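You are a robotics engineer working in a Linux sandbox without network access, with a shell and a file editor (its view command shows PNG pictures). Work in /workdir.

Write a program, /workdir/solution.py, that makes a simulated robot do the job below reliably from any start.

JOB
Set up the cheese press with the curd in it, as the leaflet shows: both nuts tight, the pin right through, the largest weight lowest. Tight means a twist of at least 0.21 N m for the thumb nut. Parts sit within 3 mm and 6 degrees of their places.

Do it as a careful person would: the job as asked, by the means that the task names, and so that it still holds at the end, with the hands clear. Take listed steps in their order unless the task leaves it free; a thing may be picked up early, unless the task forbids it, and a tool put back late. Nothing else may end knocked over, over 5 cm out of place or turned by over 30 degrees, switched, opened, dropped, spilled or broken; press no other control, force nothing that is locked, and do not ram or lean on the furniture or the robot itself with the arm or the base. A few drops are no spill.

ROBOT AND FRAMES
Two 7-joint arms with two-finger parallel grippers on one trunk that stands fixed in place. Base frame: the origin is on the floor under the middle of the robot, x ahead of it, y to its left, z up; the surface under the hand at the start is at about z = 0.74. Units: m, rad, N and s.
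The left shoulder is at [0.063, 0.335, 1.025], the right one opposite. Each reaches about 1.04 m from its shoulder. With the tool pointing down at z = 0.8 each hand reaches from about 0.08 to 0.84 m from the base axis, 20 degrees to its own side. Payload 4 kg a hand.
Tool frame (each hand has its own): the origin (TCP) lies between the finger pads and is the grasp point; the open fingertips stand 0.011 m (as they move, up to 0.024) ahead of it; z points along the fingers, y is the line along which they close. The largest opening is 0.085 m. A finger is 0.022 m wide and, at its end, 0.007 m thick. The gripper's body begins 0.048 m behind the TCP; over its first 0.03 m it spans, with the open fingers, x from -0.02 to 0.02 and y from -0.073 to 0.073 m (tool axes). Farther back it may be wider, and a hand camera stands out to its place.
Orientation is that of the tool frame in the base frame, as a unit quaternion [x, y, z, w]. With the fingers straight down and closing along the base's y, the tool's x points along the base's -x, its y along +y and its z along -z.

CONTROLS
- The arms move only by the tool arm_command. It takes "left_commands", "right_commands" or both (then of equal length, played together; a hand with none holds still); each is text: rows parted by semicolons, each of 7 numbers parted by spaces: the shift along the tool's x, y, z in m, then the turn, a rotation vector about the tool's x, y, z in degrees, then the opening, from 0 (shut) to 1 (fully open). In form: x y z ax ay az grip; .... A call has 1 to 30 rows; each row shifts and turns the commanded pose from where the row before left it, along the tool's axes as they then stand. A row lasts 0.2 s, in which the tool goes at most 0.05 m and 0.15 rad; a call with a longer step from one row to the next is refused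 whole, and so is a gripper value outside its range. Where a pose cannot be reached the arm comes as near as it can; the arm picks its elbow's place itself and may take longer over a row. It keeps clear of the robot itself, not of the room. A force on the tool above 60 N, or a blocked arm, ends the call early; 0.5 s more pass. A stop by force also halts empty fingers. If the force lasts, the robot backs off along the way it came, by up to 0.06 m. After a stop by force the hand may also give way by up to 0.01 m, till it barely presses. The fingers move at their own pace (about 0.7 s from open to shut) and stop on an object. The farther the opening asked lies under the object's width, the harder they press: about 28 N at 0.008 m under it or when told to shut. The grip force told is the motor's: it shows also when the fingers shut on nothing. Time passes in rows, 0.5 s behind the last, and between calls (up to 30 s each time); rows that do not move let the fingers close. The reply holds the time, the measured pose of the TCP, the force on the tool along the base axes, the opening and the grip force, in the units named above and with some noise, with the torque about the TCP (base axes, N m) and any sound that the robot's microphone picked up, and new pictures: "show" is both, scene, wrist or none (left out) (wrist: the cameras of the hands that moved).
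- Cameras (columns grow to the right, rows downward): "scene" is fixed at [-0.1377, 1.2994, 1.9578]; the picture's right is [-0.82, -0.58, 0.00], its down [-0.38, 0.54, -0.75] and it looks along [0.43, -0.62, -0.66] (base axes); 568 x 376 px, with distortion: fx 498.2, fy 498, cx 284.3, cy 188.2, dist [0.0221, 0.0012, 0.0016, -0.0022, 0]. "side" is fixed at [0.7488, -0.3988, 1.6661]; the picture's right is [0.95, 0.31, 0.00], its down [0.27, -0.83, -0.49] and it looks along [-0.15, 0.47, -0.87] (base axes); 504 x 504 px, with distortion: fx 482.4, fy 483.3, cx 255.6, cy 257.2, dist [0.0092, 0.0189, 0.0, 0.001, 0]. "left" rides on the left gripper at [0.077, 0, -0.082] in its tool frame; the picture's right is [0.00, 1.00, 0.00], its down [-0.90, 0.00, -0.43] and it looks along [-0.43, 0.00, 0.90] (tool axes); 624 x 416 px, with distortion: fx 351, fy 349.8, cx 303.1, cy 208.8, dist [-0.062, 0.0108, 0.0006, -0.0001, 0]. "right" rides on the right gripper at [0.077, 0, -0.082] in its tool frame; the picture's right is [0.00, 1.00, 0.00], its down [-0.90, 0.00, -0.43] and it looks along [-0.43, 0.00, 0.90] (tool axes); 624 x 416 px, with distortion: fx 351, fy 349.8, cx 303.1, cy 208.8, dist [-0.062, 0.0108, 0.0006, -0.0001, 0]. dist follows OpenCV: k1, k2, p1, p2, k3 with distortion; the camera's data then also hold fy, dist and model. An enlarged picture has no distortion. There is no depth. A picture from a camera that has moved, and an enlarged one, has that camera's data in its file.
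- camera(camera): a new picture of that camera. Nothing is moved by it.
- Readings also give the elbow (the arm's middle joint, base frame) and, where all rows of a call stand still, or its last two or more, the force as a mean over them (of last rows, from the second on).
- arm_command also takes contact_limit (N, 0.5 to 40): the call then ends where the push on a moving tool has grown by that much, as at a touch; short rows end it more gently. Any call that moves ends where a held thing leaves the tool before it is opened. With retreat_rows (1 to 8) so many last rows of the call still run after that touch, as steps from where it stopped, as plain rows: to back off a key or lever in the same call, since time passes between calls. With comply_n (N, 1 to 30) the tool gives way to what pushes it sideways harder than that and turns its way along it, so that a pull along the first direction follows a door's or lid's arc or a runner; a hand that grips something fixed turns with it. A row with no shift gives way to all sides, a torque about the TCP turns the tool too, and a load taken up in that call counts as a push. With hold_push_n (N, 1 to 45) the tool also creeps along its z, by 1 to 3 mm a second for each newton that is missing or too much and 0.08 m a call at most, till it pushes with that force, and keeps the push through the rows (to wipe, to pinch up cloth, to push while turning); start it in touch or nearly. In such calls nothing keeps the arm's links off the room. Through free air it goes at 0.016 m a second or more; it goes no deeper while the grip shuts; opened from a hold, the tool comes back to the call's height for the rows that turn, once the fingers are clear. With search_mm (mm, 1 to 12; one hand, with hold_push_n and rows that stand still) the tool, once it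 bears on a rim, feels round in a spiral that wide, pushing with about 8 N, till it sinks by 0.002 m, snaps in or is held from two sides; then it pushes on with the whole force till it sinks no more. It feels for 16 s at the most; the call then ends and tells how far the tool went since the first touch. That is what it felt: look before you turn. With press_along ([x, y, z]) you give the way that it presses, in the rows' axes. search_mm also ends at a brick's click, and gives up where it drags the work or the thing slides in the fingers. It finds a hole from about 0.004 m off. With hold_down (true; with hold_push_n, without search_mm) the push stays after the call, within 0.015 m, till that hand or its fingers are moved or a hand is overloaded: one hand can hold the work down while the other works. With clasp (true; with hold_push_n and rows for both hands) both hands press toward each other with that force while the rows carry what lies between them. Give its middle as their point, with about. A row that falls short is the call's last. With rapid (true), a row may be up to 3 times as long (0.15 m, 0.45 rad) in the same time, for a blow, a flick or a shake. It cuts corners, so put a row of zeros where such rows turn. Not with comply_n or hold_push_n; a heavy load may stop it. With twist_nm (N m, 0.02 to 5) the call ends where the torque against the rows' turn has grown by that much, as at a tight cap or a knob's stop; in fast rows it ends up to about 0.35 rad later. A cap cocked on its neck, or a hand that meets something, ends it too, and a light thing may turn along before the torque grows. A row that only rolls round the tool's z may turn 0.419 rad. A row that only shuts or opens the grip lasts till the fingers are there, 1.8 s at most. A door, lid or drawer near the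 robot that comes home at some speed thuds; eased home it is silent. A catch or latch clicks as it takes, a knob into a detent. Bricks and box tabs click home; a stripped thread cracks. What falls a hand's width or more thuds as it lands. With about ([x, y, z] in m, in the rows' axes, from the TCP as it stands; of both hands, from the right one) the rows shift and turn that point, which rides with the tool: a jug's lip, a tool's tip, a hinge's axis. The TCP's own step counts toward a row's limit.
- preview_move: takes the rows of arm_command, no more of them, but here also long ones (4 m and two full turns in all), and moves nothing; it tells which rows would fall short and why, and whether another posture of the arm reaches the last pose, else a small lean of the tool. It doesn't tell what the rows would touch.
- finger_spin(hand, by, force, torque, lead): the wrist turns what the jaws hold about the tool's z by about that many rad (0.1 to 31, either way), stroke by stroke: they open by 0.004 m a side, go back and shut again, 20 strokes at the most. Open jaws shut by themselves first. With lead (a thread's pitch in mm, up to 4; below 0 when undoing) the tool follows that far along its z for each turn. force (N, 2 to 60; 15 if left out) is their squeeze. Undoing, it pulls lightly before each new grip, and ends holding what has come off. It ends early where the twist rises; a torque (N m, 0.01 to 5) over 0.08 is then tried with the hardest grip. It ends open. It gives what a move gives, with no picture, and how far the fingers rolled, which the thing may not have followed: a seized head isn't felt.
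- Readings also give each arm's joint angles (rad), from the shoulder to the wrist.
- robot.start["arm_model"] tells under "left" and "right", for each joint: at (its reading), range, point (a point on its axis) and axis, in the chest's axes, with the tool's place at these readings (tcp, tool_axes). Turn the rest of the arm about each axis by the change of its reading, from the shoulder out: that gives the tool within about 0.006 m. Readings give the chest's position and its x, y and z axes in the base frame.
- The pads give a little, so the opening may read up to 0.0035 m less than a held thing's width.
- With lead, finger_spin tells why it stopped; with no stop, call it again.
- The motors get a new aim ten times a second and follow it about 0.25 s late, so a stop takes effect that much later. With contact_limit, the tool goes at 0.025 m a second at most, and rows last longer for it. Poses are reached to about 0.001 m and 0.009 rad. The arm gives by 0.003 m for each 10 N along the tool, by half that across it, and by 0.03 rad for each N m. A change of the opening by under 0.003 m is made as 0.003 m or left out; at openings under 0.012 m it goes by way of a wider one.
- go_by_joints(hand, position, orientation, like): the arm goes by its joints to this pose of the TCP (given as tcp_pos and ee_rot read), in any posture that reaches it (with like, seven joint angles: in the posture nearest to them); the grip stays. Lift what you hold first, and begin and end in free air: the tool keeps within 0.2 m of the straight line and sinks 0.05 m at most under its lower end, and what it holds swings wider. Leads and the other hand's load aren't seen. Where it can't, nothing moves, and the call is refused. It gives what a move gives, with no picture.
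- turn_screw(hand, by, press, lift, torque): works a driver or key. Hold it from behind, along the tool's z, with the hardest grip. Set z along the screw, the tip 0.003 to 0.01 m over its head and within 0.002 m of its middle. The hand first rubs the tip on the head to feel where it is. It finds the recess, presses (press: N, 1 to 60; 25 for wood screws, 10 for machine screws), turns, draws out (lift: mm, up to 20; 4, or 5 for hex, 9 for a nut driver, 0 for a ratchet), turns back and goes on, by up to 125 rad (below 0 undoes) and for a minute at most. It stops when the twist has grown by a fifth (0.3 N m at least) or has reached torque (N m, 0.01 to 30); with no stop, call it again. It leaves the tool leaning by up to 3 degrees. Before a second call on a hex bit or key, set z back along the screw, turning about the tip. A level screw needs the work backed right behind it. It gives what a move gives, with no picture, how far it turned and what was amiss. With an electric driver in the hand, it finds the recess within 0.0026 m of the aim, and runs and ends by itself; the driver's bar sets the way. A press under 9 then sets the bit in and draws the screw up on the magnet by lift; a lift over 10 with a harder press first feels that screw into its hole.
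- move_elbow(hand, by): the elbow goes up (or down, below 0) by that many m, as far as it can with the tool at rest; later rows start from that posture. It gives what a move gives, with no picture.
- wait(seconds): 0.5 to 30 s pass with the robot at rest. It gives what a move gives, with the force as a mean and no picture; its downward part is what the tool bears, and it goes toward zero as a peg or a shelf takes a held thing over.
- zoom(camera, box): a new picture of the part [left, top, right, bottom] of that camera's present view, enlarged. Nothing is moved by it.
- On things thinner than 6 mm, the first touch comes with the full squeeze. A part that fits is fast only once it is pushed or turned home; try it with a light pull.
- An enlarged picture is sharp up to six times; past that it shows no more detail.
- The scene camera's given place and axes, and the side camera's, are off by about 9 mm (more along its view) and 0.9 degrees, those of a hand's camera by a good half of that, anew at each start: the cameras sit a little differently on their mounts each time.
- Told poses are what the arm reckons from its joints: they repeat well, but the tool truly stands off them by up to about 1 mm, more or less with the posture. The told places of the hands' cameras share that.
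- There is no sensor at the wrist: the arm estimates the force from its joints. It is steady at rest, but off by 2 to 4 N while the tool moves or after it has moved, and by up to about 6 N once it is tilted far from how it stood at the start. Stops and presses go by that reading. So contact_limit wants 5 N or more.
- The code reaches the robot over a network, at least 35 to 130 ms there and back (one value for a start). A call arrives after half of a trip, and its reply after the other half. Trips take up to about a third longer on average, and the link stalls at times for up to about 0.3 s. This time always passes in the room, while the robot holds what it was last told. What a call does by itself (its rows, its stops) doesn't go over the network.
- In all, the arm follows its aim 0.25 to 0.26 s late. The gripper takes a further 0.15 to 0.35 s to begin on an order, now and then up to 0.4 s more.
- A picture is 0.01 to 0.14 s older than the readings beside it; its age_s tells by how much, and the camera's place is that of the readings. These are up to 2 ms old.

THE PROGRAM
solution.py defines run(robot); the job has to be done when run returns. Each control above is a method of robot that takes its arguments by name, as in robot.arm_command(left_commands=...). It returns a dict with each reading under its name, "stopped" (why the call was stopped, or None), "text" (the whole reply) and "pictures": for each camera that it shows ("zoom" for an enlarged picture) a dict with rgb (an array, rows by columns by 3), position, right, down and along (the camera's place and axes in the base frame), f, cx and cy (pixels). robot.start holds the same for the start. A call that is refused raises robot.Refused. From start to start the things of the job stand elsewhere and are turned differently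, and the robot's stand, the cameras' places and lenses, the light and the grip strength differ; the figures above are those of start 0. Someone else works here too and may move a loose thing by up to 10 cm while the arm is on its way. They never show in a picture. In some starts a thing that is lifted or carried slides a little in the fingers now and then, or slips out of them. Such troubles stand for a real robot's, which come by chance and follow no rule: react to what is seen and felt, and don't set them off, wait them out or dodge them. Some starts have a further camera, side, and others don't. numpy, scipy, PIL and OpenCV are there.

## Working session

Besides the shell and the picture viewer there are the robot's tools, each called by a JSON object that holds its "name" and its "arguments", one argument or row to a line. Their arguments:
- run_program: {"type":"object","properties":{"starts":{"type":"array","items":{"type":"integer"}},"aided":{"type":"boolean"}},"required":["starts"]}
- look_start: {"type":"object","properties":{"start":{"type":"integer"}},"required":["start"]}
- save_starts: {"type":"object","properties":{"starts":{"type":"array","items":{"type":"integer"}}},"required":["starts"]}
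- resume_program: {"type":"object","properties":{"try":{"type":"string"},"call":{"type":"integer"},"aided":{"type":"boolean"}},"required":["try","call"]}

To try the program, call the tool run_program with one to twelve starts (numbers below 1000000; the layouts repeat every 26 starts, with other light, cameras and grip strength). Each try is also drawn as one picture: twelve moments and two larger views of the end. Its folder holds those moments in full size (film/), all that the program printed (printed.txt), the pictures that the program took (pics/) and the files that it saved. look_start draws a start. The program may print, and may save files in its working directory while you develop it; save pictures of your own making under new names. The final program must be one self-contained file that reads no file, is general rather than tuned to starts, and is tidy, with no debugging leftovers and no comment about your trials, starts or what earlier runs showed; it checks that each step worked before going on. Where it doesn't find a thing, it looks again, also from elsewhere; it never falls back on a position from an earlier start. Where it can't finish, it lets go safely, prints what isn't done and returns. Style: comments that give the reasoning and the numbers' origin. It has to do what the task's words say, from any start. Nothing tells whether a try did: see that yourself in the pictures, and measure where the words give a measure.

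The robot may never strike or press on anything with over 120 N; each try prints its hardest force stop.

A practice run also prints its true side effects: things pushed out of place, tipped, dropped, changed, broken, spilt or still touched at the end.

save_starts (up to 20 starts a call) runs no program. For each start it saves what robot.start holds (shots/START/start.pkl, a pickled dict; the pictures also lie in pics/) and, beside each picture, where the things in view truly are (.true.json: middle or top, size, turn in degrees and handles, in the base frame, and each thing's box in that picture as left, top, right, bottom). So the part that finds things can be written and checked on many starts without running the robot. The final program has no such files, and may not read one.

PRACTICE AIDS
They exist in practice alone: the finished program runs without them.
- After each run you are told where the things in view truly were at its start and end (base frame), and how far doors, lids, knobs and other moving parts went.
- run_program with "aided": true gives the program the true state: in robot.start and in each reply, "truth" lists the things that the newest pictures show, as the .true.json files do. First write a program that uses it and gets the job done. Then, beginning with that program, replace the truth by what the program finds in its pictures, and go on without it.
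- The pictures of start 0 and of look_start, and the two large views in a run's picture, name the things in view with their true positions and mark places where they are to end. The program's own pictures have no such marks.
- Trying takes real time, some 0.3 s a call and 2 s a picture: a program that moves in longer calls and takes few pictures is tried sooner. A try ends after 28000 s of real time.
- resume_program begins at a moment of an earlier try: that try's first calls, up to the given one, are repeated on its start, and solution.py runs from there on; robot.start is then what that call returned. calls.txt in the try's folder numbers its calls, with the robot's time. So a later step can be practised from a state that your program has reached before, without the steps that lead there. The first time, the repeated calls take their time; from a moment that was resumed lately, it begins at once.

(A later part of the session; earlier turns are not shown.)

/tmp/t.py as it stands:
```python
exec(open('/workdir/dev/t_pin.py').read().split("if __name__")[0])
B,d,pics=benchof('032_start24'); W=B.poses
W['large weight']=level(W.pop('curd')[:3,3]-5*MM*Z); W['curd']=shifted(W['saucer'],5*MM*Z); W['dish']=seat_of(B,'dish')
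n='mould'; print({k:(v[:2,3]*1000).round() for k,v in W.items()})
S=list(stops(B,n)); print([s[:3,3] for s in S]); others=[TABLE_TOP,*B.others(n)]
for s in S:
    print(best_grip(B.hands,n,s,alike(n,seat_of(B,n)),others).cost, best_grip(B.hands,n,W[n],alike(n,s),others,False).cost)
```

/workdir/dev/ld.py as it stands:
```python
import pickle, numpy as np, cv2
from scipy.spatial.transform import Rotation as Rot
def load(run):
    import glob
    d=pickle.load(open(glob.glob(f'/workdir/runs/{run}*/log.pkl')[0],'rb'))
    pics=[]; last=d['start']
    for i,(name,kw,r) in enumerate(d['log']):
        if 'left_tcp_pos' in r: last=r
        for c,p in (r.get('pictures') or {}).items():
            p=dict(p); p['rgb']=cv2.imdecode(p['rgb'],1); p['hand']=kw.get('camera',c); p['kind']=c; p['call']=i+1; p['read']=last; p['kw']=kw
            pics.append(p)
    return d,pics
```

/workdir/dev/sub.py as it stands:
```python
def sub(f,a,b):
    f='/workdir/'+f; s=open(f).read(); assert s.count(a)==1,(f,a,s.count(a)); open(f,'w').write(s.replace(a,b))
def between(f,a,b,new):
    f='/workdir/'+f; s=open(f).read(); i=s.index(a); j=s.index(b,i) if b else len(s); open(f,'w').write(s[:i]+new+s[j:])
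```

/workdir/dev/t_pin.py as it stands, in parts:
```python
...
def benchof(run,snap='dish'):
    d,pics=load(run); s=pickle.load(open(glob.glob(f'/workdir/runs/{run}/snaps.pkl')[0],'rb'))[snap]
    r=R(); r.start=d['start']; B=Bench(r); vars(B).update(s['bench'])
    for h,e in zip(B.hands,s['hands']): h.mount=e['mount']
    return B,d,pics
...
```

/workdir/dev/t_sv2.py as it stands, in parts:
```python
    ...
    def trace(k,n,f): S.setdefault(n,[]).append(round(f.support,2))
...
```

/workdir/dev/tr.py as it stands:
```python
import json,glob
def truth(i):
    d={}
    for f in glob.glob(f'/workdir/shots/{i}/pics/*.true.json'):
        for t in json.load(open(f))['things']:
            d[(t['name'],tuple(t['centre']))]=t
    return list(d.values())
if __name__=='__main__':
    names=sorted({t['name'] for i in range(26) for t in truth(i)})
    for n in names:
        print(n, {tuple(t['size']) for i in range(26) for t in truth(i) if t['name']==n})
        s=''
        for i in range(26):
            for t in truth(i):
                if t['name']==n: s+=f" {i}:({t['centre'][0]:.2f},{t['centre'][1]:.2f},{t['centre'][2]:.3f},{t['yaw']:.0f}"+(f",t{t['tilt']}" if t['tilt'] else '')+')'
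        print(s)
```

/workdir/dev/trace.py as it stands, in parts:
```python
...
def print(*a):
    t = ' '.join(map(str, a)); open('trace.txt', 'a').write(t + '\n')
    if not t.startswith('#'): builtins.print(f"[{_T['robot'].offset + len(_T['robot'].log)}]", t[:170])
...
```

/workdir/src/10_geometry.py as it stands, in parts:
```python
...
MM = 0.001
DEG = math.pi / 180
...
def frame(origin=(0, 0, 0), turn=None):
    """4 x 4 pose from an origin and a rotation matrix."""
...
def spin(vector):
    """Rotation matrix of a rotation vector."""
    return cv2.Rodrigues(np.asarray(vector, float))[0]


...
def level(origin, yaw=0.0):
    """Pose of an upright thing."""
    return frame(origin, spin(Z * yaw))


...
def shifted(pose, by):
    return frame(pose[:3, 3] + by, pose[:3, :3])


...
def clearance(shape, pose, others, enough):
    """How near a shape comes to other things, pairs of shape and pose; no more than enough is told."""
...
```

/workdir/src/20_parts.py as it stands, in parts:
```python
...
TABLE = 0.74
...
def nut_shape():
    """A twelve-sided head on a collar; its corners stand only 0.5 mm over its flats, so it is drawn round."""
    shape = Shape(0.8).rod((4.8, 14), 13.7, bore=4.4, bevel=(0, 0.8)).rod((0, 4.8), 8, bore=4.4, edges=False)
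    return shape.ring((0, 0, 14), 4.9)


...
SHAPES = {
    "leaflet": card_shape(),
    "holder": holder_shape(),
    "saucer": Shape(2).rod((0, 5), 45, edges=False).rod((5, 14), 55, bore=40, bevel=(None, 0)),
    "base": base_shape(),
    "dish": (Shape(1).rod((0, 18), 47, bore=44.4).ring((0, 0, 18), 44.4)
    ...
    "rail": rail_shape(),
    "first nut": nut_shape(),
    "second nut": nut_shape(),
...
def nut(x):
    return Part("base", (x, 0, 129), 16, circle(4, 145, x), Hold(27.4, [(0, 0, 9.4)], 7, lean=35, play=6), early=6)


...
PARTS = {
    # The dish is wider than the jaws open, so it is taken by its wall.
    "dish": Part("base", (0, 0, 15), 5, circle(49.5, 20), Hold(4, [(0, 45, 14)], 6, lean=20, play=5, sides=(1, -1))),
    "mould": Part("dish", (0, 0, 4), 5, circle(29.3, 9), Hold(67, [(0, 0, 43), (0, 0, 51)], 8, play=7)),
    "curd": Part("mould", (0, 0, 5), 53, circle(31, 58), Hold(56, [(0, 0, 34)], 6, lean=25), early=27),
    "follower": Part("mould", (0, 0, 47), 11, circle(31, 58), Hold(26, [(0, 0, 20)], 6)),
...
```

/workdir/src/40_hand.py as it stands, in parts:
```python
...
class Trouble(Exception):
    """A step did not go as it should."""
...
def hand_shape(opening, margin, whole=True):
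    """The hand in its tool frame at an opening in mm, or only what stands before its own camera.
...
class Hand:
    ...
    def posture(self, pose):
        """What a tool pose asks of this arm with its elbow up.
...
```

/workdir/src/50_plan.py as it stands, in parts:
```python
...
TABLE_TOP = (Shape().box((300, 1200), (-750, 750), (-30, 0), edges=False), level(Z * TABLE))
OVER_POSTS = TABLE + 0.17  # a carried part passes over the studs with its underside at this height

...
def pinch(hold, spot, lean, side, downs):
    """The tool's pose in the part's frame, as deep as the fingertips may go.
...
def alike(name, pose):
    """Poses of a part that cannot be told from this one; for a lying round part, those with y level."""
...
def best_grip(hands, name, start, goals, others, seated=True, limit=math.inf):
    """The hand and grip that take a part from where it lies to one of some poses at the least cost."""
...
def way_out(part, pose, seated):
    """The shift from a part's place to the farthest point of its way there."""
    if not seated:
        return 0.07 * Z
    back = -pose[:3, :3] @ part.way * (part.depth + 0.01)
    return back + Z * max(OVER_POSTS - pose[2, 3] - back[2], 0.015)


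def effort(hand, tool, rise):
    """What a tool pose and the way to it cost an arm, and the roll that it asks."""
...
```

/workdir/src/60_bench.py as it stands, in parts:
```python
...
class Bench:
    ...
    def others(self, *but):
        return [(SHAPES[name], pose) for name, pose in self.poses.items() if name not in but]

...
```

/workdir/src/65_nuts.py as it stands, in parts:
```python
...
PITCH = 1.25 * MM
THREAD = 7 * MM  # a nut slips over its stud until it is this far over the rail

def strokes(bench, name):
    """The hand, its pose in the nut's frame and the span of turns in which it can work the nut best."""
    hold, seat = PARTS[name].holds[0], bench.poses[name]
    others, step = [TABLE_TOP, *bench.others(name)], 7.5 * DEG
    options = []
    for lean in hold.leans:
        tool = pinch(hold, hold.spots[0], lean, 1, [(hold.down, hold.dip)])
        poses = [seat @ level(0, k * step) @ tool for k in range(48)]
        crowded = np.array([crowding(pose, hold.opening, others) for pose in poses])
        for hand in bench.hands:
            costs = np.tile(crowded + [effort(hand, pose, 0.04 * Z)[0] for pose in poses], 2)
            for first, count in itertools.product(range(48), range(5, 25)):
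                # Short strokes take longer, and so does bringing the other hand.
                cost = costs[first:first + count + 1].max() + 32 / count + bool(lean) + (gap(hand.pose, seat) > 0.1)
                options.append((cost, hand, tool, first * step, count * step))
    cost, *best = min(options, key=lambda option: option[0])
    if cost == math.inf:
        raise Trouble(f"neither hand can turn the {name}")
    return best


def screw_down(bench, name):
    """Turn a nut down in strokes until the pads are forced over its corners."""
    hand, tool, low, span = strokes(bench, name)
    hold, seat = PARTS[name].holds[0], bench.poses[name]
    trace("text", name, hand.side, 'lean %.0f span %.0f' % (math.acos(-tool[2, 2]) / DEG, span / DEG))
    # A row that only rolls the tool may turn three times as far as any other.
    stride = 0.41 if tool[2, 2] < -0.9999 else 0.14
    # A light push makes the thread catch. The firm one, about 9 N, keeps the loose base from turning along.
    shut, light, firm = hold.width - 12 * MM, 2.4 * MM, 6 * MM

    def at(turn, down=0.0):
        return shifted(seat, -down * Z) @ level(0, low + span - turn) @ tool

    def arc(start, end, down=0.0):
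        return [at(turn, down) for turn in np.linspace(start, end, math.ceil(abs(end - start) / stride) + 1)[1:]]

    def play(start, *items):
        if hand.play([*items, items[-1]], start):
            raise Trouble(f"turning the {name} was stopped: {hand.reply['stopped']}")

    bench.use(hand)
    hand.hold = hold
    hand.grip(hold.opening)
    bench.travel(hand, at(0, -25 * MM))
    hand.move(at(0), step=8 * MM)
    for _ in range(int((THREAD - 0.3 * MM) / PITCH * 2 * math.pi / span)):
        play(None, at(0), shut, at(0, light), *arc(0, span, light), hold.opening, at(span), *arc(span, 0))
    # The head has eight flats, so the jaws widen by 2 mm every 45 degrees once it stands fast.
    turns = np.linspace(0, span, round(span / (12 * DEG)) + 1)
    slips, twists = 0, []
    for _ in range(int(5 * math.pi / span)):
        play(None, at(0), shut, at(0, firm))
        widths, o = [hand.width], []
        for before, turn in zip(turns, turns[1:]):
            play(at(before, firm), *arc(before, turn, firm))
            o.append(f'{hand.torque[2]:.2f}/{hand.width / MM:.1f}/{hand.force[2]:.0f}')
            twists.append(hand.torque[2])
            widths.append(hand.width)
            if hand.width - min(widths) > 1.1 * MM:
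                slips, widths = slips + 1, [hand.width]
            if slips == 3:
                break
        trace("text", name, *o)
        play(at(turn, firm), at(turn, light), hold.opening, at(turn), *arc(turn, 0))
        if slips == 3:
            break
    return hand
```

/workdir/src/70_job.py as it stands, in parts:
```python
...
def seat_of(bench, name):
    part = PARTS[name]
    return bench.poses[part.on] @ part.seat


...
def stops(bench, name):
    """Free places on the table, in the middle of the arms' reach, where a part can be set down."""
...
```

```bash
cd /workdir; cat >> /tmp/t.py <<'E'
part=PARTS[n]; hold=part.holds[0]; rows=[]
for spot,lean in itertools.product(hold.spots,hold.leans):
    tool=pinch(hold,spot,lean,1,[(hold.down,hold.dip)])
    for k,pose in enumerate(alike(n,seat_of(B,n))):
        T=pose@tool; c=clearance(hand_shape(round(hold.opening/MM),2),T,others,.01)*1000
        for h in B.hands:
            a=h.posture(T).stretch; b=h.posture(shifted(T,way_out(part,pose,True))).stretch
            if c>-3 and b<.75: rows.append((round(b,3),round(a,3),round(c,1),h.side,round(lean/DEG),k*15,spot[2],round(h.posture(T).roll/DEG), min(effort(h,p@tool,.07*Z)[0] for p in alike(n,S[0]))))
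for r in sorted(rows)[:25]: print(*r)
E
python /tmp/t.py | tail -n +4
```

```text
0.56 0.537 -3.0 right -45 270 0.043000000000000003 -160 9.9225
0.56 0.537 -3.0 right 45 90 0.043000000000000003 20 5.0625
0.563 0.538 -3.0 right -45 270 0.051000000000000004 -160 9.9225
0.563 0.538 -3.0 right 45 90 0.051000000000000004 20 5.0625
0.618 0.598 -3.0 left -45 270 0.043000000000000003 129 9.9225
0.618 0.598 -3.0 left 45 90 0.043000000000000003 -51 5.0625
0.62 0.598 -3.0 left -45 270 0.051000000000000004 129 9.9225
0.62 0.598 -3.0 left 45 90 0.051000000000000004 -51 5.0625
0.709 0.674 -2.8 left 22 15 0.051000000000000004 44 1.2656250000000004
0.723 0.686 -2.7 left -15 225 0.051000000000000004 -172 1.1024999999999991
0.723 0.686 -2.7 left 15 45 0.051000000000000004 8 0.5624999999999997
0.726 0.689 -2.7 right -15 315 0.051000000000000004 146 1.6715154509547685
0.726 0.689 -2.7 right 15 135 0.051000000000000004 -34 0.5624999999999997
0.726 0.691 -0.2 left -15 210 0.043000000000000003 -155 1.1024999999999991
0.726 0.691 -0.2 left 15 30 0.043000000000000003 25 0.5624999999999997
0.729 0.692 1.9 left -15 210 0.051000000000000004 -155 1.1024999999999991
0.729 0.692 1.9 left 15 30 0.051000000000000004 25 0.5624999999999997
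0.737 0.702 -0.2 right -15 330 0.043000000000000003 130 1.5786000157799909
0.737 0.702 -0.2 right 15 150 0.043000000000000003 -50 0.5624999999999997
0.738 0.705 -2.8 right 22 165 0.051000000000000004 -69 1.2656250000000004
0.739 0.703 1.9 right -15 330 0.051000000000000004 130 1.6715154509547685
0.739 0.703 1.9 right 15 150 0.051000000000000004 -50 0.5624999999999997
0.739 0.704 -0.8 left -15 195 0.051000000000000004 -139 1.1024999999999991
0.739 0.704 2.2 left 15 15 0.051000000000000004 41 0.5624999999999997
```

```bash
cd /workdir; python - <<'E'
exec(open('/workdir/dev/sub.py').read())
sub('src/50_plan.py','OVER_POSTS = TABLE + 0.17  # a carried part passes over the studs with its underside at this height','OVER_POSTS = TABLE + 0.15  # a carried part has to clear the studs, which end 5 mm lower')
E
python - <<'E'
import sys; sys.path.insert(0,'/workdir/dev')
from tr import truth
print(' '.join('%d:%.2f,%.2f,%.0f'%(i,*[t for t in truth(i) if t['name']=='cheese press base'][0]['centre'][:2],[t for t in truth(i) if t['name']=='cheese press base'][0]['yaw']) for i in range(26)))
E
cat > dev/t_plan4.py <<'E'
exec(open('/workdir/dev/t_pin.py').read().split("if __name__")[0])
import time
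rng=np.random.default_rng(int(sys.argv[1])); B,d,pics=benchof('032_start0')
for k in range(int(sys.argv[2])):
    x,y,yaw=rng.uniform(.68,.755),rng.uniform(-.08,.2),rng.uniform(60,112)*rng.choice([-1,1])
    W=B.poses={'base':level((x,y,TABLE),yaw*DEG),'leaflet':frame([x+0.15,y,0.751],spin(-Y*55*DEG))}; o='%.3f %.3f %4.0f'%(x,y,yaw)
    B.table=Delaunay(np.array([[.45,-.4],[.45,.45],[.9,.45],[.9,-.4]]))
    for n,p in PARTS.items():
        gs=[]
        for s in list(stops(B,n)):
            gs.append(best_grip(B.hands,n,s,alike(n,seat_of(B,n)),[TABLE_TOP,*B.others()],True,min([g.cost for g in gs],default=math.inf)))
        c=min(g.cost for g in gs)
        if c>6: o+=f' {n[:3]} {c:.0f}'
        W[n]=seat_of(B,n)
        if 'nut' in n:
            try: h,tool,low,span=strokes(B,n); o+=f' [{h.side[0]}{math.acos(-tool[2,2])/DEG:.0f}/{span/DEG:.0f}]'
            except Trouble: o+=' [FAIL]'
    print(o,flush=True)
E
(python dev/t_plan4.py 1 12 > /tmp/a.txt 2>&1 &  python dev/t_plan4.py 2 12 > /tmp/b.txt 2>&1; wait); cat /tmp/a.txt /tmp/b.txt
```

```text
0:0.74,0.17,-66 1:0.69,0.01,-89 2:0.69,0.04,-92 3:0.72,0.11,-103 4:0.67,0.12,-85 5:0.65,0.01,-86 6:0.68,0.10,-92 7:0.71,0.04,90 8:0.74,0.11,-90 9:0.69,0.13,-81 10:0.74,0.10,-83 11:0.62,-0.04,-90 12:0.67,0.03,-94 13:0.74,0.12,-89 14:0.64,0.12,-94 15:0.61,0.07,-82 16:0.60,-0.04,-88 17:0.73,-0.06,-82 18:0.59,-0.06,-92 19:0.59,0.07,-89 20:0.74,0.08,-85 21:0.72,0.11,-98 22:0.72,0.10,-62 23:0.65,-0.05,-82 24:0.73,0.01,101 25:0.64,0.08,-86
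0.718 0.186   67 [l0/60] [l15/135]
0.703 0.039  103 [l30/60] [l0/180]
0.711 0.074   61 [r15/45] [l15/97]
0.720 0.012  101 rai 7 [l30/52] [l15/120]
0.703 0.047  -67 [l0/60] [r23/97]
0.695 -0.007  -99 [r30/60] [r0/180]
0.701 0.056  111 [l30/68] [l0/180]
0.734 0.072   74 [l30/45] [l15/90] arm 6
0.692 0.192  -87 [l0/60] [l0/180]
0.727 0.137  -92 [l0/60] [l15/97]
0.749 -0.069   87 [FAIL] [r30/97] arm 10
0.685 0.100 -104 [l0/60] [l0/180]
0.700 0.004 -102 [r30/52] [r0/180]
0.725 0.124  -70 [l0/60] [l23/97]
0.684 -0.003  -94 [l0/60] [r0/180]
0.691 0.041   95 [l30/60] [l0/180]
0.712 0.097  110 [l30/68] [l0/180] pin 6
0.709 -0.028   78 [r0/60] [l23/112]
0.718 0.170  100 [l23/52] [l0/180]
0.749 0.052  -96 mou inf rai 17 [r30/37] [r23/90] arm 12
0.688 -0.051  -70 [l8/52] [r15/135]
0.731 0.158   94 [l30/52] [l0/180]
0.710 0.065  -91 [l0/60] [l23/112]
0.713 0.170   92 [l15/45] [l0/180]
```

```bash
cd /workdir; cat > /tmp/t.py <<'E'
exec(open('/workdir/dev/t_pin.py').read().split("if __name__")[0])
B,d,pics=benchof('032_start0')
for n,(x,y,yaw) in (('mould',(.749,.052,-96)),('first nut',(.749,-.069,87))):
    W=B.poses={'base':level((x,y,TABLE),yaw*DEG),'leaflet':frame([x+0.15,y,0.751],spin(-Y*55*DEG))}
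    for k in list(PARTS)[:list(PARTS).index(n)]: W[k]=seat_of(B,k)
    part=PARTS[n]; hold=part.holds[0]; rows=[]
    for spot,lean in itertools.product(hold.spots,np.arange(0,46,3.75)*DEG):
        tool=pinch(hold,spot,lean,1,[(hold.down,hold.dip)])
        for k in range(48):
            pose=seat_of(B,n)@level(0,k*7.5*DEG); T=pose@tool
            for h in B.hands:
                b=h.posture(shifted(T,way_out(part,pose,True) if n=='mould' else .04*Z)).stretch
                if b<.724:
                    c={m:clearance(hand_shape(round(hold.opening/MM),2),T,[(SHAPES[m],v)],.01)*1000 for m,v in W.items()}; m=min(c,key=c.get)
                    if c[m]>-1: rows.append((h.side[0],round(lean/DEG),spot[2],k*7.5,round(b,3),round(c[m],1),m))
    import collections
    G=collections.defaultdict(list)
    for r in rows: G[r[:3]].append('%.0f:%.1f%s'%(r[3],r[5],r[6][0]))
    print(n)
    for k,v in G.items(): print('  ',*k,*v)
E
python /tmp/t.py
```

```text
mould
   l 15 0.043000000000000003 210:-0.2b
   l 19 0.051000000000000004 202:0.6b
first nut
   r 7 0.0094 150:2.9r 158:3.6r
   r 11 0.0094 45:1.5r 150:0.8r 158:3.6r 165:3.7r 172:4.3r
   r 15 0.0094 38:3.6r 45:2.9r 158:2.8r 165:3.8r 172:4.4r 180:5.0r
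   r 19 0.0094 38:3.6r 45:3.6r 52:-0.3r 158:0.5r 165:3.9r 172:4.5r 180:5.0r
   r 22 0.0094 38:3.5r 45:3.5r 52:1.1r 165:1.5r 172:4.3r 180:5.0r
   r 26 0.0094 38:3.5r 45:3.5r 52:3.3r 60:-0.4r 172:1.5r 180:3.6r
   l 26 0.0094 45:3.5r 52:3.3r 60:-0.4r
   l 30 0.0094 30:3.5r 38:3.5r 45:3.5r 52:3.5r 60:1.4r
   r 30 0.0094 30:3.5r 38:3.5r 45:3.5r 52:3.5r 60:1.4r 180:-0.0r
   l 34 0.0094 22:3.6r 30:3.4r 38:3.4r 45:3.4r 52:3.4r 60:3.4r 68:0.1r
   r 34 0.0094 30:3.4r 38:3.4r 45:3.4r 52:3.4r 60:3.4r 68:0.1r
   l 38 0.0094 15:4.1r 22:3.6r 30:3.4r 38:3.4r 45:3.4r 52:3.4r 60:3.4r 68:1.1r
   r 38 0.0094 30:3.4r 38:3.4r 45:3.4r 52:3.4r 60:3.4r 68:1.1r
   l 41 0.0094 15:4.1r 22:3.6r 30:3.3r 38:3.3r 45:3.3r 52:3.3r 60:3.3r 68:3.2r 75:-0.2r
   r 41 0.0094 30:3.3r 38:3.3r 45:3.3r 52:3.3r 60:3.3r 68:3.2r 75:-0.2r
   l 45 0.0094 8:4.6r 15:4.2r 22:3.7r 30:3.3r 38:3.3r 45:3.3r 52:3.3r 60:3.3r 68:3.3r 75:0.4r
   r 45 0.0094 30:3.3r 38:3.3r 45:3.3r 52:3.3r 60:3.3r 68:3.3r 75:0.4r
```

```bash
cd /workdir; python - <<'E'
exec(open('/workdir/dev/sub.py').read())
sub('src/20_parts.py','7, lean=35, play=6), early=6','7, play=6), early=6')
sub('src/20_parts.py','8, play=7)','8, play=5)')
sub('src/65_nuts.py','range(5, 25)','range(4, 25)')
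E
grep -h "text" runs/029_start19/trace.txt runs/030_start19/trace.txt | cut -c1-330
```

```text
grep: runs/030_start19/trace.txt: No such file or directory
```

```bash
cd /workdir; grep -lE "text.*nut" runs/*/printed.txt runs/*/trace.txt; grep -hE "text.*nut" runs/029_start19/printed.txt | cut -c1-300; sed -n 1,200p runs/029_start19/calls.txt | tail -5
```

```text
196 450.4 s arm_command
197 451.6 s arm_command
198 452.7 s arm_command
199 453.9 s arm_command
200 455.0 s arm_command
```

```bash
cd /workdir; grep -lE "[0-9]\.[0-9]{2}/2[0-9]\.[0-9]" runs/*/printed.txt; grep -hE "[0-9]\.[0-9]{2}/2[0-9]\.[0-9]" runs/02[89]_start19/printed.txt | cut -c1-280
```

```text
runs/028_start19/printed.txt
runs/029_start19/printed.txt
39:0.04/27.7 33:0.03/27.7 27:0.10/27.7 21:0.06/27.7 15:0.05/27.7 9:0.16/27.7 3:0.05/27.7 -3:0.09/27.7 -9:0.10/27.7 -15:0.10/27.7 -21:0.06/27.7 -27:0.17/27.7 -33:0.04/27.7 -39:0.12/27.7 -45:0.12/27.7
39:0.09/27.7 33:0.03/27.7 26:0.09/26.9 21:0.15/26.1 15:0.29/26.1 9:0.25/26.1 3:0.40/26.1 -3:0.35/26.9 -9:0.37/27.7 -15:0.26/28.1 -21:0.05/28.1 -27:0.15/27.7 -33:0.03/27.3 -39:0.01/26.5 -44:0.38/26.1
40:0.42/26.9 33:0.40/27.7 27:0.18/28.1 21:0.26/28.1 15:0.08/27.7 9:0.11/26.9 3:0.11/26.1 -2:0.43/26.5 -9:0.28/27.3 -15:0.39/27.7 -21:0.27/28.1 -27:0.16/27.7 -33:0.02/27.3 -39:0.02/26.9 -45:0.39/26.1
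40:0.23/26.9 33:0.32/27.7 27:0.28/28.1 21:0.35/28.1 15:0.17/27.7 9:0.18/27.3 3:0.17/26.5 -2:0.33/26.5 -9:0.25/27.3 -15:0.25/27.7 -21:0.15/28.1 -27:0.29/28.1 -33:0.09/27.7 -40:-0.01/26.9 -45:0.21/26.1
40:0.48/26.9 33:0.51/27.7 27:0.25/28.1 21:0.23/28.1 15:0.23/27.7 9:0.11/27.3 3:0.02/26.5 -2:0.34/26.1 -9:0.14/26.5 -15:0.22/26.5 -21:0.28/26.9 -27:0.28/27.3 -33:0.37/27.7 -39:0.37/28.1 -45:0.29/28.1
0.10/27.7/8 0.13/27.7/8 0.13/27.7/9 0.16/27.3/8 0.20/26.9/8 0.12/26.1/7
0.07/27.7/10 0.19/27.7/10 0.09/27.7/8 0.18/27.7/9 0.11/27.7/11 0.20/27.7/9
0.11/28.1/10 0.13/28.1/11 0.12/28.1/10 0.15/27.7/10 0.24/27.7/10 0.20/27.7/10
0.06/26.1/13 0.04/26.1/14 0.07/26.1/12 0.06/26.1/12 0.08/26.1/11 0.09/26.1/12
-0.04/27.7/10 0.13/27.7/11 0.08/27.7/9 0.17/27.7/10 0.27/27.7/10 0.20/27.7/9
0.00/26.5/9 0.35/25.7/8 0.32/26.5/8 0.41/27.3/8 0.37/28.1/6 0.17/27.3/6
0.27/28.1/9 0.17/27.7/7 0.08/26.1/6 0.48/27.3/7 0.43/28.1/5 0.24/27.3/5
0.31/27.7/9
-0.05/26.1/9 -0.11/26.1/8 -0.04/26.1/8 -0.10/26.1/7 -0.11/26.1/7 -0.14/26.1/8 -0.05/26.1/6 -0.07/26.1/8 -0.06/26.1/8 -0.06/26.1/7 0.05/26.1/8 0.01/26.1/8 0.03/26.1/8 -0.09/26.1/8 -0.08/26.1/6
-0.05/26.1/10 -0.08/26.1/10 -0.12/26.1/8 -0.12/26.1/9 -0.05/26.1/10 -0.12/26.1/9 -0.02/26.1/8 -0.17/26.1/8 -0.03/26.1/9 -0.17/25.7/8 -0.08/26.1/9 -0.09/26.1/8 -0.11/26.1/8 -0.04/26.1/9 0.21/26.1/9
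0.09/26.9/9 0.03/28.1/6 0.04/27.7/4 -0.11/26.1/5 0.21/26.9/4 0.06/27.7/4 0.08/27.7/5 -0.04/26.9/4 0.24/26.5/5 0.18/27.7/6 0.17/27.7/5 -0.06/26.9/6 0.22/26.5/5 0.22/27.7/5
```

```bash
cd /workdir; cat > /tmp/e1.py <<'E'
exec(open('/workdir/dev/sub.py').read())
f='src/65_nuts.py'
between(f,'    # The head has eight flats',None,'''    # The head has eight flats, so the jaws widen by 2 mm every 45 degrees once it stands fast.
    turns = np.linspace(0, span, round(span / (12 * DEG)) + 1)
    slips, twists, tight = 0, [], False
    for _ in range(int(8 * math.pi / span)):
        play(None, at(0), shut, at(0, firm))
        if abs(hand.width - hold.width) > 4 * MM:
            raise Trouble(f"the {name} is not on its stud")
        widths, o = [hand.width], []
        for before, turn in zip(turns, turns[1:]):
            play(at(before, firm), *arc(before, turn, firm))
            o.append(f'{hand.torque[2]:.2f}/{hand.width / MM:.1f}/{hand.force[2]:.0f}')
            twists.append(hand.torque[2])
            widths.append(hand.width)
            if hand.width - min(widths) > 1.1 * MM:
                slips, widths = slips + 1, [hand.width]
            # The torque reading has an offset and scatters by 0.05 N m; the low readings tell the offset.
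            twist = np.mean(sorted(twists)[-2:]) - np.percentile(twists, 30)
            tight = twist > FIRM_TWIST or slips >= 3 and twist > TIGHT
            if tight:
                break
        trace("text", name, *o, f'sq {hand.squeeze:.0f} twist {twist:.2f} slips {slips}')
        play(at(turn, firm), at(turn, light), hold.opening, at(turn))
        if tight:
            return hand
        play(at(turn), *arc(turn, 0))
    raise Trouble(f"the {name} does not get tight")
''')
sub(f,'THREAD = 7 * MM','TIGHT, FIRM_TWIST = 0.24, 0.4  # N m: the 0.21 asked for with a margin, and where a strong grip stops\nTHREAD = 7 * MM')
sub(f,'until the pads are forced over its corners','until the twist is firm or the pads are forced over its corners')
sub('src/20_parts.py','A twelve-sided head on a collar; its corners stand only 0.5 mm over its flats, so it is drawn round.','A many-sided head on a collar. Its corners stand little over its flats, so it is drawn round.')
E
python /tmp/e1.py; dev/b
```

```text
1713 solution.py
```

{"name": "run_program", "arguments": {
  "starts": [14,4,25,10]
}}

```text
start 14: the program ran to its end; ended at 875 s after 449 calls; force stops 0; side effects: none; picture: runs/033_start14/film.png
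truly, at the start (base frame, m): cheese press base middle [0.636, 0.121, 0.812], turned -94.0 degrees; whey dish middle [0.58, 0.354, 0.749], turned -91.0 degrees; cheese mould middle [0.772, 0.212, 0.769], turned -156.0 degrees; round of curd middle [0.737, 0.379, 0.766], turned -78.0 degrees; wooden follower middle [0.443, 0.38, 0.754], turned 10.0 degrees; head rail middle [0.448, 0.217, 0.772], turned -78.0 degrees; press plunger middle [0.487, -0.147, 0.771], turned -122.0 degrees; press arm middle [0.53, 0.097, 0.769], turned -90.0 degrees; pivot pin middle [0.834, -0.104, 0.747], turned 119.0 degrees; large iron weight middle [0.599, -0.257, 0.746], turned 25.0 degrees; middle iron weight middle [0.554, -0.097, 0.746], turned 102.0 degrees; small iron weight middle [0.487, -0.262, 0.746], turned -122.0 degrees; thumb nut middle [0.539, 0.484, 0.747], turned -105.0 degrees; thumb nut middle [0.442, -0.096, 0.747], turned -18.0 degrees; curd saucer middle [0.737, 0.379, 0.747], turned -78.0 degrees
truly, at the end (base frame, m): cheese press base middle [0.636, 0.121, 0.812], turned -94.0 degrees; whey dish middle [0.637, 0.142, 0.764], turned -128.0 degrees; cheese mould middle [0.638, 0.142, 0.788], turned 154.0 degrees; round of curd middle [0.639, 0.143, 0.785], turned -96.0 degrees; wooden follower middle [0.639, 0.142, 0.82], turned -9.0 degrees; head rail middle [0.639, 0.168, 0.887], turned -94.0 degrees; press plunger middle [0.637, 0.141, 0.865], turned -98.0 degrees; press arm middle [0.637, 0.116, 0.924], turned -94.0 degrees; pivot pin middle [0.834, -0.104, 0.747], turned 119.0 degrees; large iron weight middle [0.599, -0.257, 0.746], turned 25.0 degrees; middle iron weight middle [0.554, -0.097, 0.746], turned 102.0 degrees; small iron weight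 middle [0.487, -0.262, 0.746], turned -122.0 degrees; thumb nut middle [0.633, 0.077, 0.876], turned 177.0 degrees; thumb nut middle [0.641, 0.205, 0.876], turned -17.0 degrees; pin holder middle [0.786, -0.057, 0.753], turned -76.0 degrees
[31] TROUBLE the dish is not where it was
[138] the rail stuck 29 mm short of its seat
[356] TROUBLE the arm is not seen on its seat
[377] TROUBLE the arm is nowhere to be seen
[395] TROUBLE the arm is nowhere to be seen
[413] TROUBLE the arm is nowhere to be seen
[431] TROUBLE the arm is nowhere to be seen
[449] TROUBLE the arm is nowhere to be seen
[449] GAVE UP the arm could not be put in

start 4: the program ran to its end; ended at 918 s after 484 calls; force stops 0; side effects: none; picture: runs/033_start4/film.png
truly, at the start (base frame, m): cheese press base middle [0.665, 0.115, 0.812], turned -85.0 degrees; whey dish middle [0.513, 0.331, 0.749], turned -16.0 degrees; cheese mould middle [0.497, 0.475, 0.769], turned -62.0 degrees; round of curd middle [0.686, 0.408, 0.766], turned -76.0 degrees; wooden follower middle [0.812, 0.403, 0.754], turned 42.0 degrees; head rail middle [0.414, 0.152, 0.772], turned -91.0 degrees; press plunger middle [0.639, -0.126, 0.771], turned 165.0 degrees; press arm middle [0.526, 0.03, 0.769], turned -97.0 degrees; pivot pin middle [0.708, -0.155, 0.76], turned -102.0 degrees; large iron weight middle [0.666, -0.268, 0.746], turned -34.0 degrees; middle iron weight middle [0.628, -0.181, 0.746], turned 175.0 degrees; small iron weight middle [0.468, -0.159, 0.746], turned -65.0 degrees; thumb nut middle [0.536, 0.23, 0.747], turned -2.0 degrees; thumb nut middle [0.435, -0.08, 0.747], turned 4.0 degrees; curd saucer middle [0.686, 0.408, 0.747], turned -76.0 degrees; pin holder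 middle [0.712, -0.131, 0.753], turned -102.0 degrees
truly, at the end (base frame, m): cheese press base middle [0.665, 0.116, 0.812], turned -85.0 degrees; whey dish middle [0.664, 0.135, 0.764], turned -42.0 degrees; cheese mould middle [0.665, 0.135, 0.788], turned -101.0 degrees; round of curd middle [0.667, 0.136, 0.785], turned -105.0 degrees; wooden follower middle [0.665, 0.136, 0.82], turned 2.0 degrees; head rail middle [0.661, 0.163, 0.887], turned -85.0 degrees; press plunger middle [0.664, 0.136, 0.864], turned -175.0 degrees; press arm middle [0.667, 0.115, 0.924], turned -85.0 degrees; pivot pin middle [0.65, 0.251, 0.909], turned -85.0 degrees; large iron weight middle [0.679, -0.014, 0.91], turned -14.0 degrees; middle iron weight middle [0.678, -0.014, 0.923], turned -178.0 degrees; small iron weight middle [0.679, -0.015, 0.935], turned -60.0 degrees; thumb nut middle [0.658, 0.2, 0.876], turned -15.0 degrees; thumb nut middle [0.669, 0.072, 0.876], turned 1.0 degrees; curd saucer middle [0.686, 0.408, 0.747], turned -76.0 degrees
[345] the arm stuck 4 mm short of its seat
[353] the arm stuck 4 mm short of its seat
[379] TROUBLE the right hand did not get through: stopped in row 19 (right hand): the held thing left the tool; the commanded pose is now the measured one
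[484] DONE

start 25: the program ran to its end; ended at 937 s after 497 calls; force stops 0; side effects: none; picture: runs/033_start25/film.png
truly, at the start (base frame, m): cheese press base middle [0.635, 0.084, 0.812], turned -86.0 degrees; whey dish middle [0.377, 0.489, 0.749], turned -68.0 degrees; cheese mould middle [0.632, 0.569, 0.769], turned 164.0 degrees; round of curd middle [0.716, 0.371, 0.766], turned -89.0 degrees; wooden follower middle [0.466, 0.307, 0.754], turned 80.0 degrees; head rail middle [0.427, 0.123, 0.772], turned 92.0 degrees; press plunger middle [0.476, -0.085, 0.771], turned -14.0 degrees; press arm middle [0.512, 0.1, 0.769], turned -91.0 degrees; pivot pin middle [0.685, -0.202, 0.747], turned 65.0 degrees; large iron weight middle [0.675, -0.297, 0.746], turned 100.0 degrees; middle iron weight middle [0.524, -0.182, 0.746], turned 24.0 degrees; small iron weight middle [0.463, -0.266, 0.746], turned -9.0 degrees; thumb nut middle [0.388, 0.395, 0.747], turned -13.0 degrees; thumb nut middle [0.364, -0.149, 0.747], turned -16.0 degrees; pin holder middle [0.717, -0.152, 0.753], turned -113.0 degrees; curd saucer middle [0.716, 0.371, 0.747], turned -89.0 degrees
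truly, at the end (base frame, m): cheese press base middle [0.635, 0.085, 0.812], turned -86.0 degrees; whey dish middle [0.634, 0.104, 0.764], turned -110.0 degrees; cheese mould middle [0.634, 0.104, 0.788], turned 122.0 degrees; round of curd middle [0.634, 0.106, 0.785], turned -112.0 degrees; wooden follower middle [0.633, 0.104, 0.82], turned 68.0 degrees; head rail middle [0.632, 0.132, 0.887], turned -87.0 degrees; press plunger middle [0.634, 0.104, 0.864], turned 5.0 degrees; press arm middle [0.635, 0.084, 0.924], turned -87.0 degrees; pivot pin middle [0.623, 0.221, 0.909], turned -87.0 degrees; large iron weight middle [0.642, -0.045, 0.91], turned 117.0 degrees; middle iron weight middle [0.642, -0.046, 0.923], turned 29.0 degrees; small iron weight middle [0.642, -0.046, 0.935], turned 8.0 degrees; thumb nut middle [0.637, 0.041, 0.876], turned -74.0 degrees; thumb nut middle [0.629, 0.169, 0.876], turned 12.0 degrees; curd saucer middle [0.716, 0.371, 0.747], turned -89.0 degrees
[31] TROUBLE the dish is not where it was
[448] TROUBLE the right hand did not get through: stopped in row 6 (right hand): the held thing left the tool; the commanded pose is now the measured one
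[497] DONE

start 10: the program ran to its end; ended at 295 s after 150 calls; force stops 0; side effects: none; picture: runs/033_start10/film.png
truly, at the start (base frame, m): cheese press base middle [0.743, 0.102, 0.812], turned -83.0 degrees; whey dish middle [0.594, 0.365, 0.749], turned -65.0 degrees; cheese mould middle [0.575, 0.566, 0.769], turned 68.0 degrees; round of curd middle [0.786, 0.391, 0.766], turned -77.0 degrees; wooden follower middle [0.816, 0.517, 0.754], turned 156.0 degrees; head rail middle [0.472, 0.24, 0.772], turned 95.0 degrees; press plunger middle [0.583, -0.091, 0.771], turned 93.0 degrees; press arm middle [0.578, 0.105, 0.769], turned -88.0 degrees; pivot pin middle [0.835, -0.24, 0.747], turned -161.0 degrees; large iron weight middle [0.611, -0.266, 0.746], turned 132.0 degrees; middle iron weight middle [0.674, -0.143, 0.746], turned -39.0 degrees; small iron weight middle [0.546, -0.149, 0.746], turned 7.0 degrees; thumb nut middle [0.475, 0.386, 0.747], turned -125.0 degrees; thumb nut middle [0.491, -0.126, 0.747], turned 99.0 degrees; curd saucer middle [0.786, 0.391, 0.747], turned -77.0 degrees
truly, at the end (base frame, m): cheese press base middle [0.743, 0.102, 0.812], turned -83.0 degrees; whey dish middle [0.74, 0.121, 0.764], turned -88.0 degrees; cheese mould middle [0.535, 0.35, 0.774], turned -34.0 degrees; round of curd middle [0.786, 0.391, 0.766], turned -77.0 degrees; wooden follower middle [0.816, 0.517, 0.754], turned 156.0 degrees; head rail middle [0.472, 0.24, 0.772], turned 95.0 degrees; press plunger middle [0.583, -0.091, 0.771], turned 93.0 degrees; press arm middle [0.578, 0.105, 0.769], turned -88.0 degrees; pivot pin middle [0.835, -0.24, 0.747], turned -161.0 degrees; large iron weight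 middle [0.611, -0.266, 0.746], turned 132.0 degrees; middle iron weight middle [0.674, -0.143, 0.746], turned -39.0 degrees; small iron weight middle [0.546, -0.149, 0.746], turned 7.0 degrees; thumb nut middle [0.475, 0.386, 0.747], turned -125.0 degrees; thumb nut middle [0.491, -0.126, 0.747], turned 99.0 degrees; pin holder middle [0.77, -0.208, 0.753], turned -58.0 degrees
[54] TROUBLE the left hand did not get through: stopped in row 8 (left hand): the held thing left the tool; the commanded pose is now the measured one
[78] TROUBLE the mould is nowhere to be seen
[96] TROUBLE the mould is nowhere to be seen
[114] TROUBLE the mould is nowhere to be seen
[132] TROUBLE the mould is nowhere to be seen
[150] TROUBLE the mould is nowhere to be seen
[150] GAVE UP the mould could not be put in
```

```bash
cd /workdir; grep -E "text|arm" runs/033_start14/trace.txt | cut -c1-260 | head -32; echo; grep -E "mould" runs/033_start10/trace.txt | cut -c1-200 | head; cat dev/tg.py dev/lg.py
```

```text
#25 survey arm: 0.70 2723 [530.3 232.1 740.0] yaw -90 tilt 0
#170 text first nut: left lean 0 span 60
#211 text first nut: 0.07/27.6/6 -0.14/27.6/9 -0.36/27.6/9 -0.06/27.6/7 -0.18/27.6/7 sq 45 twist 0.18 slips 0
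#219 text first nut: -0.08/26.0/8 -0.11/26.0/8 -0.10/26.0/8 -0.22/26.0/9 -0.08/26.0/10 sq 43 twist 0.16 slips 0
#227 text first nut: -0.35/27.6/10 -0.05/27.6/11 -0.07/27.6/10 -0.18/27.6/10 0.01/27.6/11 sq 45 twist 0.21 slips 0
#235 text first nut: -0.23/28.1/12 -0.05/27.6/9 0.02/27.6/9 -0.26/27.6/9 -0.09/27.6/8 sq 45 twist 0.23 slips 0
#240 text first nut: 0.19/26.0/10 0.43/26.5/10 sq 43 twist 0.48 slips 0
#261 text second nut: left lean 0 span 180
#290 text second nut: -0.09/28.1/8 -0.14/28.1/10 -0.21/28.1/8 -0.25/28.1/11 -0.14/28.1/7 -0.10/28.1/8 -0.20/28.1/7 -0.13/28.1/6 -0.02/28.1/9 -0.03/28.1/6 -0.02/28.1/7 -0.15/28.1/7 -0.18/28.1/11 -0.16/28.1/9 -0.02/28.1/9 sq 44 twist 0.14 slips 0
#308 text second nut: -0.06/28.1/8 -0.15/28.1/12 -0.08/28.1/8 0.07/28.1/8 -0.13/28.1/7 -0.10/28.1/10 -0.17/28.1/9 -0.02/28.1/7 0.08/28.1/7 -0.13/28.1/7 -0.11/28.1/7 0.03/28.1/9 -0.20/28.1/9 -0.10/28.1/6 0.15/28.1/8 sq 44 twist 0.26 slips 0
#315 text second nut: 0.10/28.1/8 -0.42/26.8/7 0.07/26.0/7 0.41/26.0/7 sq 42 twist 0.42 slips 0
#337 plan arm: left direct cost 0.0 lean 0 take [500.4 39.1 -109.0] put [632.6 73.3 -99.1]
#340 measure arm: 0.98 376 [0.3 -0.2 0.0] [0.0 0.0 0.2] z 0.0 tilt 0.0
#342 measure arm: 0.83 234 [0.0 1.3 0.0] [0.0 0.0 -0.1] z 0.0 tilt 0.0
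#343 at arm: t 679 off [-0.2 -0.2 -0.0] [-0.2 -0.2 0.2] F [-3.0 -1.5 0.6] w 28.3 sq 0 
#344 shut arm: t 680 off [-0.2 -0.3 0.1] [-0.2 -0.2 0.2] F [-2.8 -1.5 0.8] w 12.0 sq 45 
#347 held arm: 0.76 111 [-0.2 0.1 -0.6] [-0.0 -0.2 -0.0] z 228.1 tilt 0.1
#349 held arm: 0.79 144 [0.4 -0.0 4.5] [-0.0 4.0 -0.0] z 196.8 tilt 4.0
#350 over arm: t 689 off [0.2 -0.3 0.6] [-0.0 -0.0 0.2] F [-4.9 -2.3 1.1] w 12.0 sq 45 
#351 in arm: t 694 off [-0.1 -0.7 3.0] [-0.2 -0.0 0.3] F [-2.4 -0.7 6.2] w 12.0 sq 45  3.0
#352 held arm: 0.75 110 [-0.6 -0.0 -1.5] [0.0 -1.7 -0.0] z 155.2 tilt 1.9
#352 true arm: t 694 off [-0.4 -4.3 1.4] [-1.9 0.1 0.3] F [-2.4 -0.7 6.2] w 12.0 sq 45 
#353 back arm: t 696 off [-0.1 -3.0 1.7] [-2.0 -0.0 0.1] F [-3.8 -3.7 5.9] w 12.0 sq 45 
#356 measure arm: 0.75 316 [1.0 -4.5 0.0] [0.0 0.0 0.5] z 156.0 tilt 0.0
TROUBLE the arm is not seen on its seat
#360 survey arm: none
#377 survey arm: 0.25 1903 [385.3 -7.5 740.0] yaw -91 tilt 0
TROUBLE the arm is nowhere to be seen
#395 survey arm: 0.27 1817 [373.8 -151.2 740.0] yaw 90 tilt 0
TROUBLE the arm is nowhere to be seen
#413 survey arm: 0.31 1034 [824.4 -659.2 740.0] yaw -180 tilt 0
TROUBLE the arm is nowhere to be seen

#25 survey mould: 0.77 1316 [573.7 565.5 740.0] yaw 0 tilt 0
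#45 plan mould: left direct cost 2.3 lean 15 take [512.3 34.3 45.4] put [656.0 56.0 40.2]
#48 measure mould: 0.82 710 [0.9 -0.1 0.0] [0.0 0.0 0.0] z 0.0 tilt 0.0
#50 measure mould: 0.94 779 [-0.3 0.0 0.0] [0.0 0.0 0.0] z 0.0 tilt 0.0
#51 at mould: t 119 off [-0.2 -0.3 -0.3] [0.0 0.0 0.0] F [0.2 -1.2 -1.4] w 77.2 sq 0 
#52 shut mould: t 120 off [-0.2 -0.3 -0.1] [0.0 0.0 0.0] F [0.4 -1.2 -1.1] w 66.4 sq 22 
#61 survey mould: 0.20 1167 [538.0 346.5 740.0] yaw 0 tilt 0
#78 survey mould: 0.30 1613 [780.7 390.6 740.0] yaw 0 tilt 0
TROUBLE the mould is nowhere to be seen
#96 survey mould: 0.28 1610 [779.6 390.9 740.0] yaw 0 tilt 0
import sys,glob,cv2,numpy as np
run=glob.glob(f'/workdir/runs/{sys.argv[1]}*')[0]
fs=[]
for a in sys.argv[2:]:
    fs+=sorted(glob.glob(f'{run}/t{int(a):03d}_*.jpg')) if a.isdigit() else sorted(glob.glob(f'{run}/{a}'))
ims=[cv2.resize(cv2.imread(f),(624,416),interpolation=cv2.INTER_AREA) for f in fs]
cols=2 if len(ims)<=4 else 3
if cols==3: ims=[cv2.resize(i,(500,333),interpolation=cv2.INTER_AREA) for i in ims]
cols=min(cols,len(ims))
while len(ims)%cols: ims.append(np.zeros_like(ims[0]))
cv2.imwrite('/workdir/dev/v.png',np.vstack([np.hstack(ims[i:i+cols]) for i in range(0,len(ims),cols)])); print([f.split('/')[-1] for f in fs])
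import sys; sys.path.insert(0,'/workdir/dev')
from ld import *
import glob
run=glob.glob(f'/workdir/runs/{sys.argv[1]}*')[0]
d,p=load(sys.argv[1]); n=len(open(run+'/calls.txt').read().strip().split('\n')); off=n-len(d['log'])
a,b=int(sys.argv[2]),int(sys.argv[3])
for i,(name,kw,r) in enumerate(d['log']):
    c=i+1+off
    if not a<=c<=b: continue
    if 'time' not in r or name in('zoom','camera'): print(c,name,r.get('refused','')); continue
    s='right' if 'right_commands' in kw or kw.get('hand')=='right' else 'left'
    if name=='wait' and len(sys.argv)>4: s=sys.argv[4]
    rows=kw.get(s+'_commands','').split(';'); o={k:v for k,v in kw.items() if 'commands' not in k}
    q=Rot.from_quat(r[s+'_ee_rot']).as_matrix()
    print(c,name,s[0],len(rows),'g%.1f'%(float(rows[-1].split()[-1])*85) if rows[0] else '',o or '',f"t{r['time']:.1f}",np.round(np.array(r[s+'_tcp_pos'])*1000,1),'yaw %.1f'%np.degrees(np.arctan2(q[1,0],q[0,0])),'F',r[s+'_ft_force'],'T',r[s+'_wrist_torque'],'w%.1f'%(r[s+'_gripper_width']*1000),r[s+'_grasp_force'],r['stopped'] or '',{k:v for k,v in r.items() if k not in('text','pictures','stopped','time') and not k.startswith(('left','right','chest'))} or '')
```

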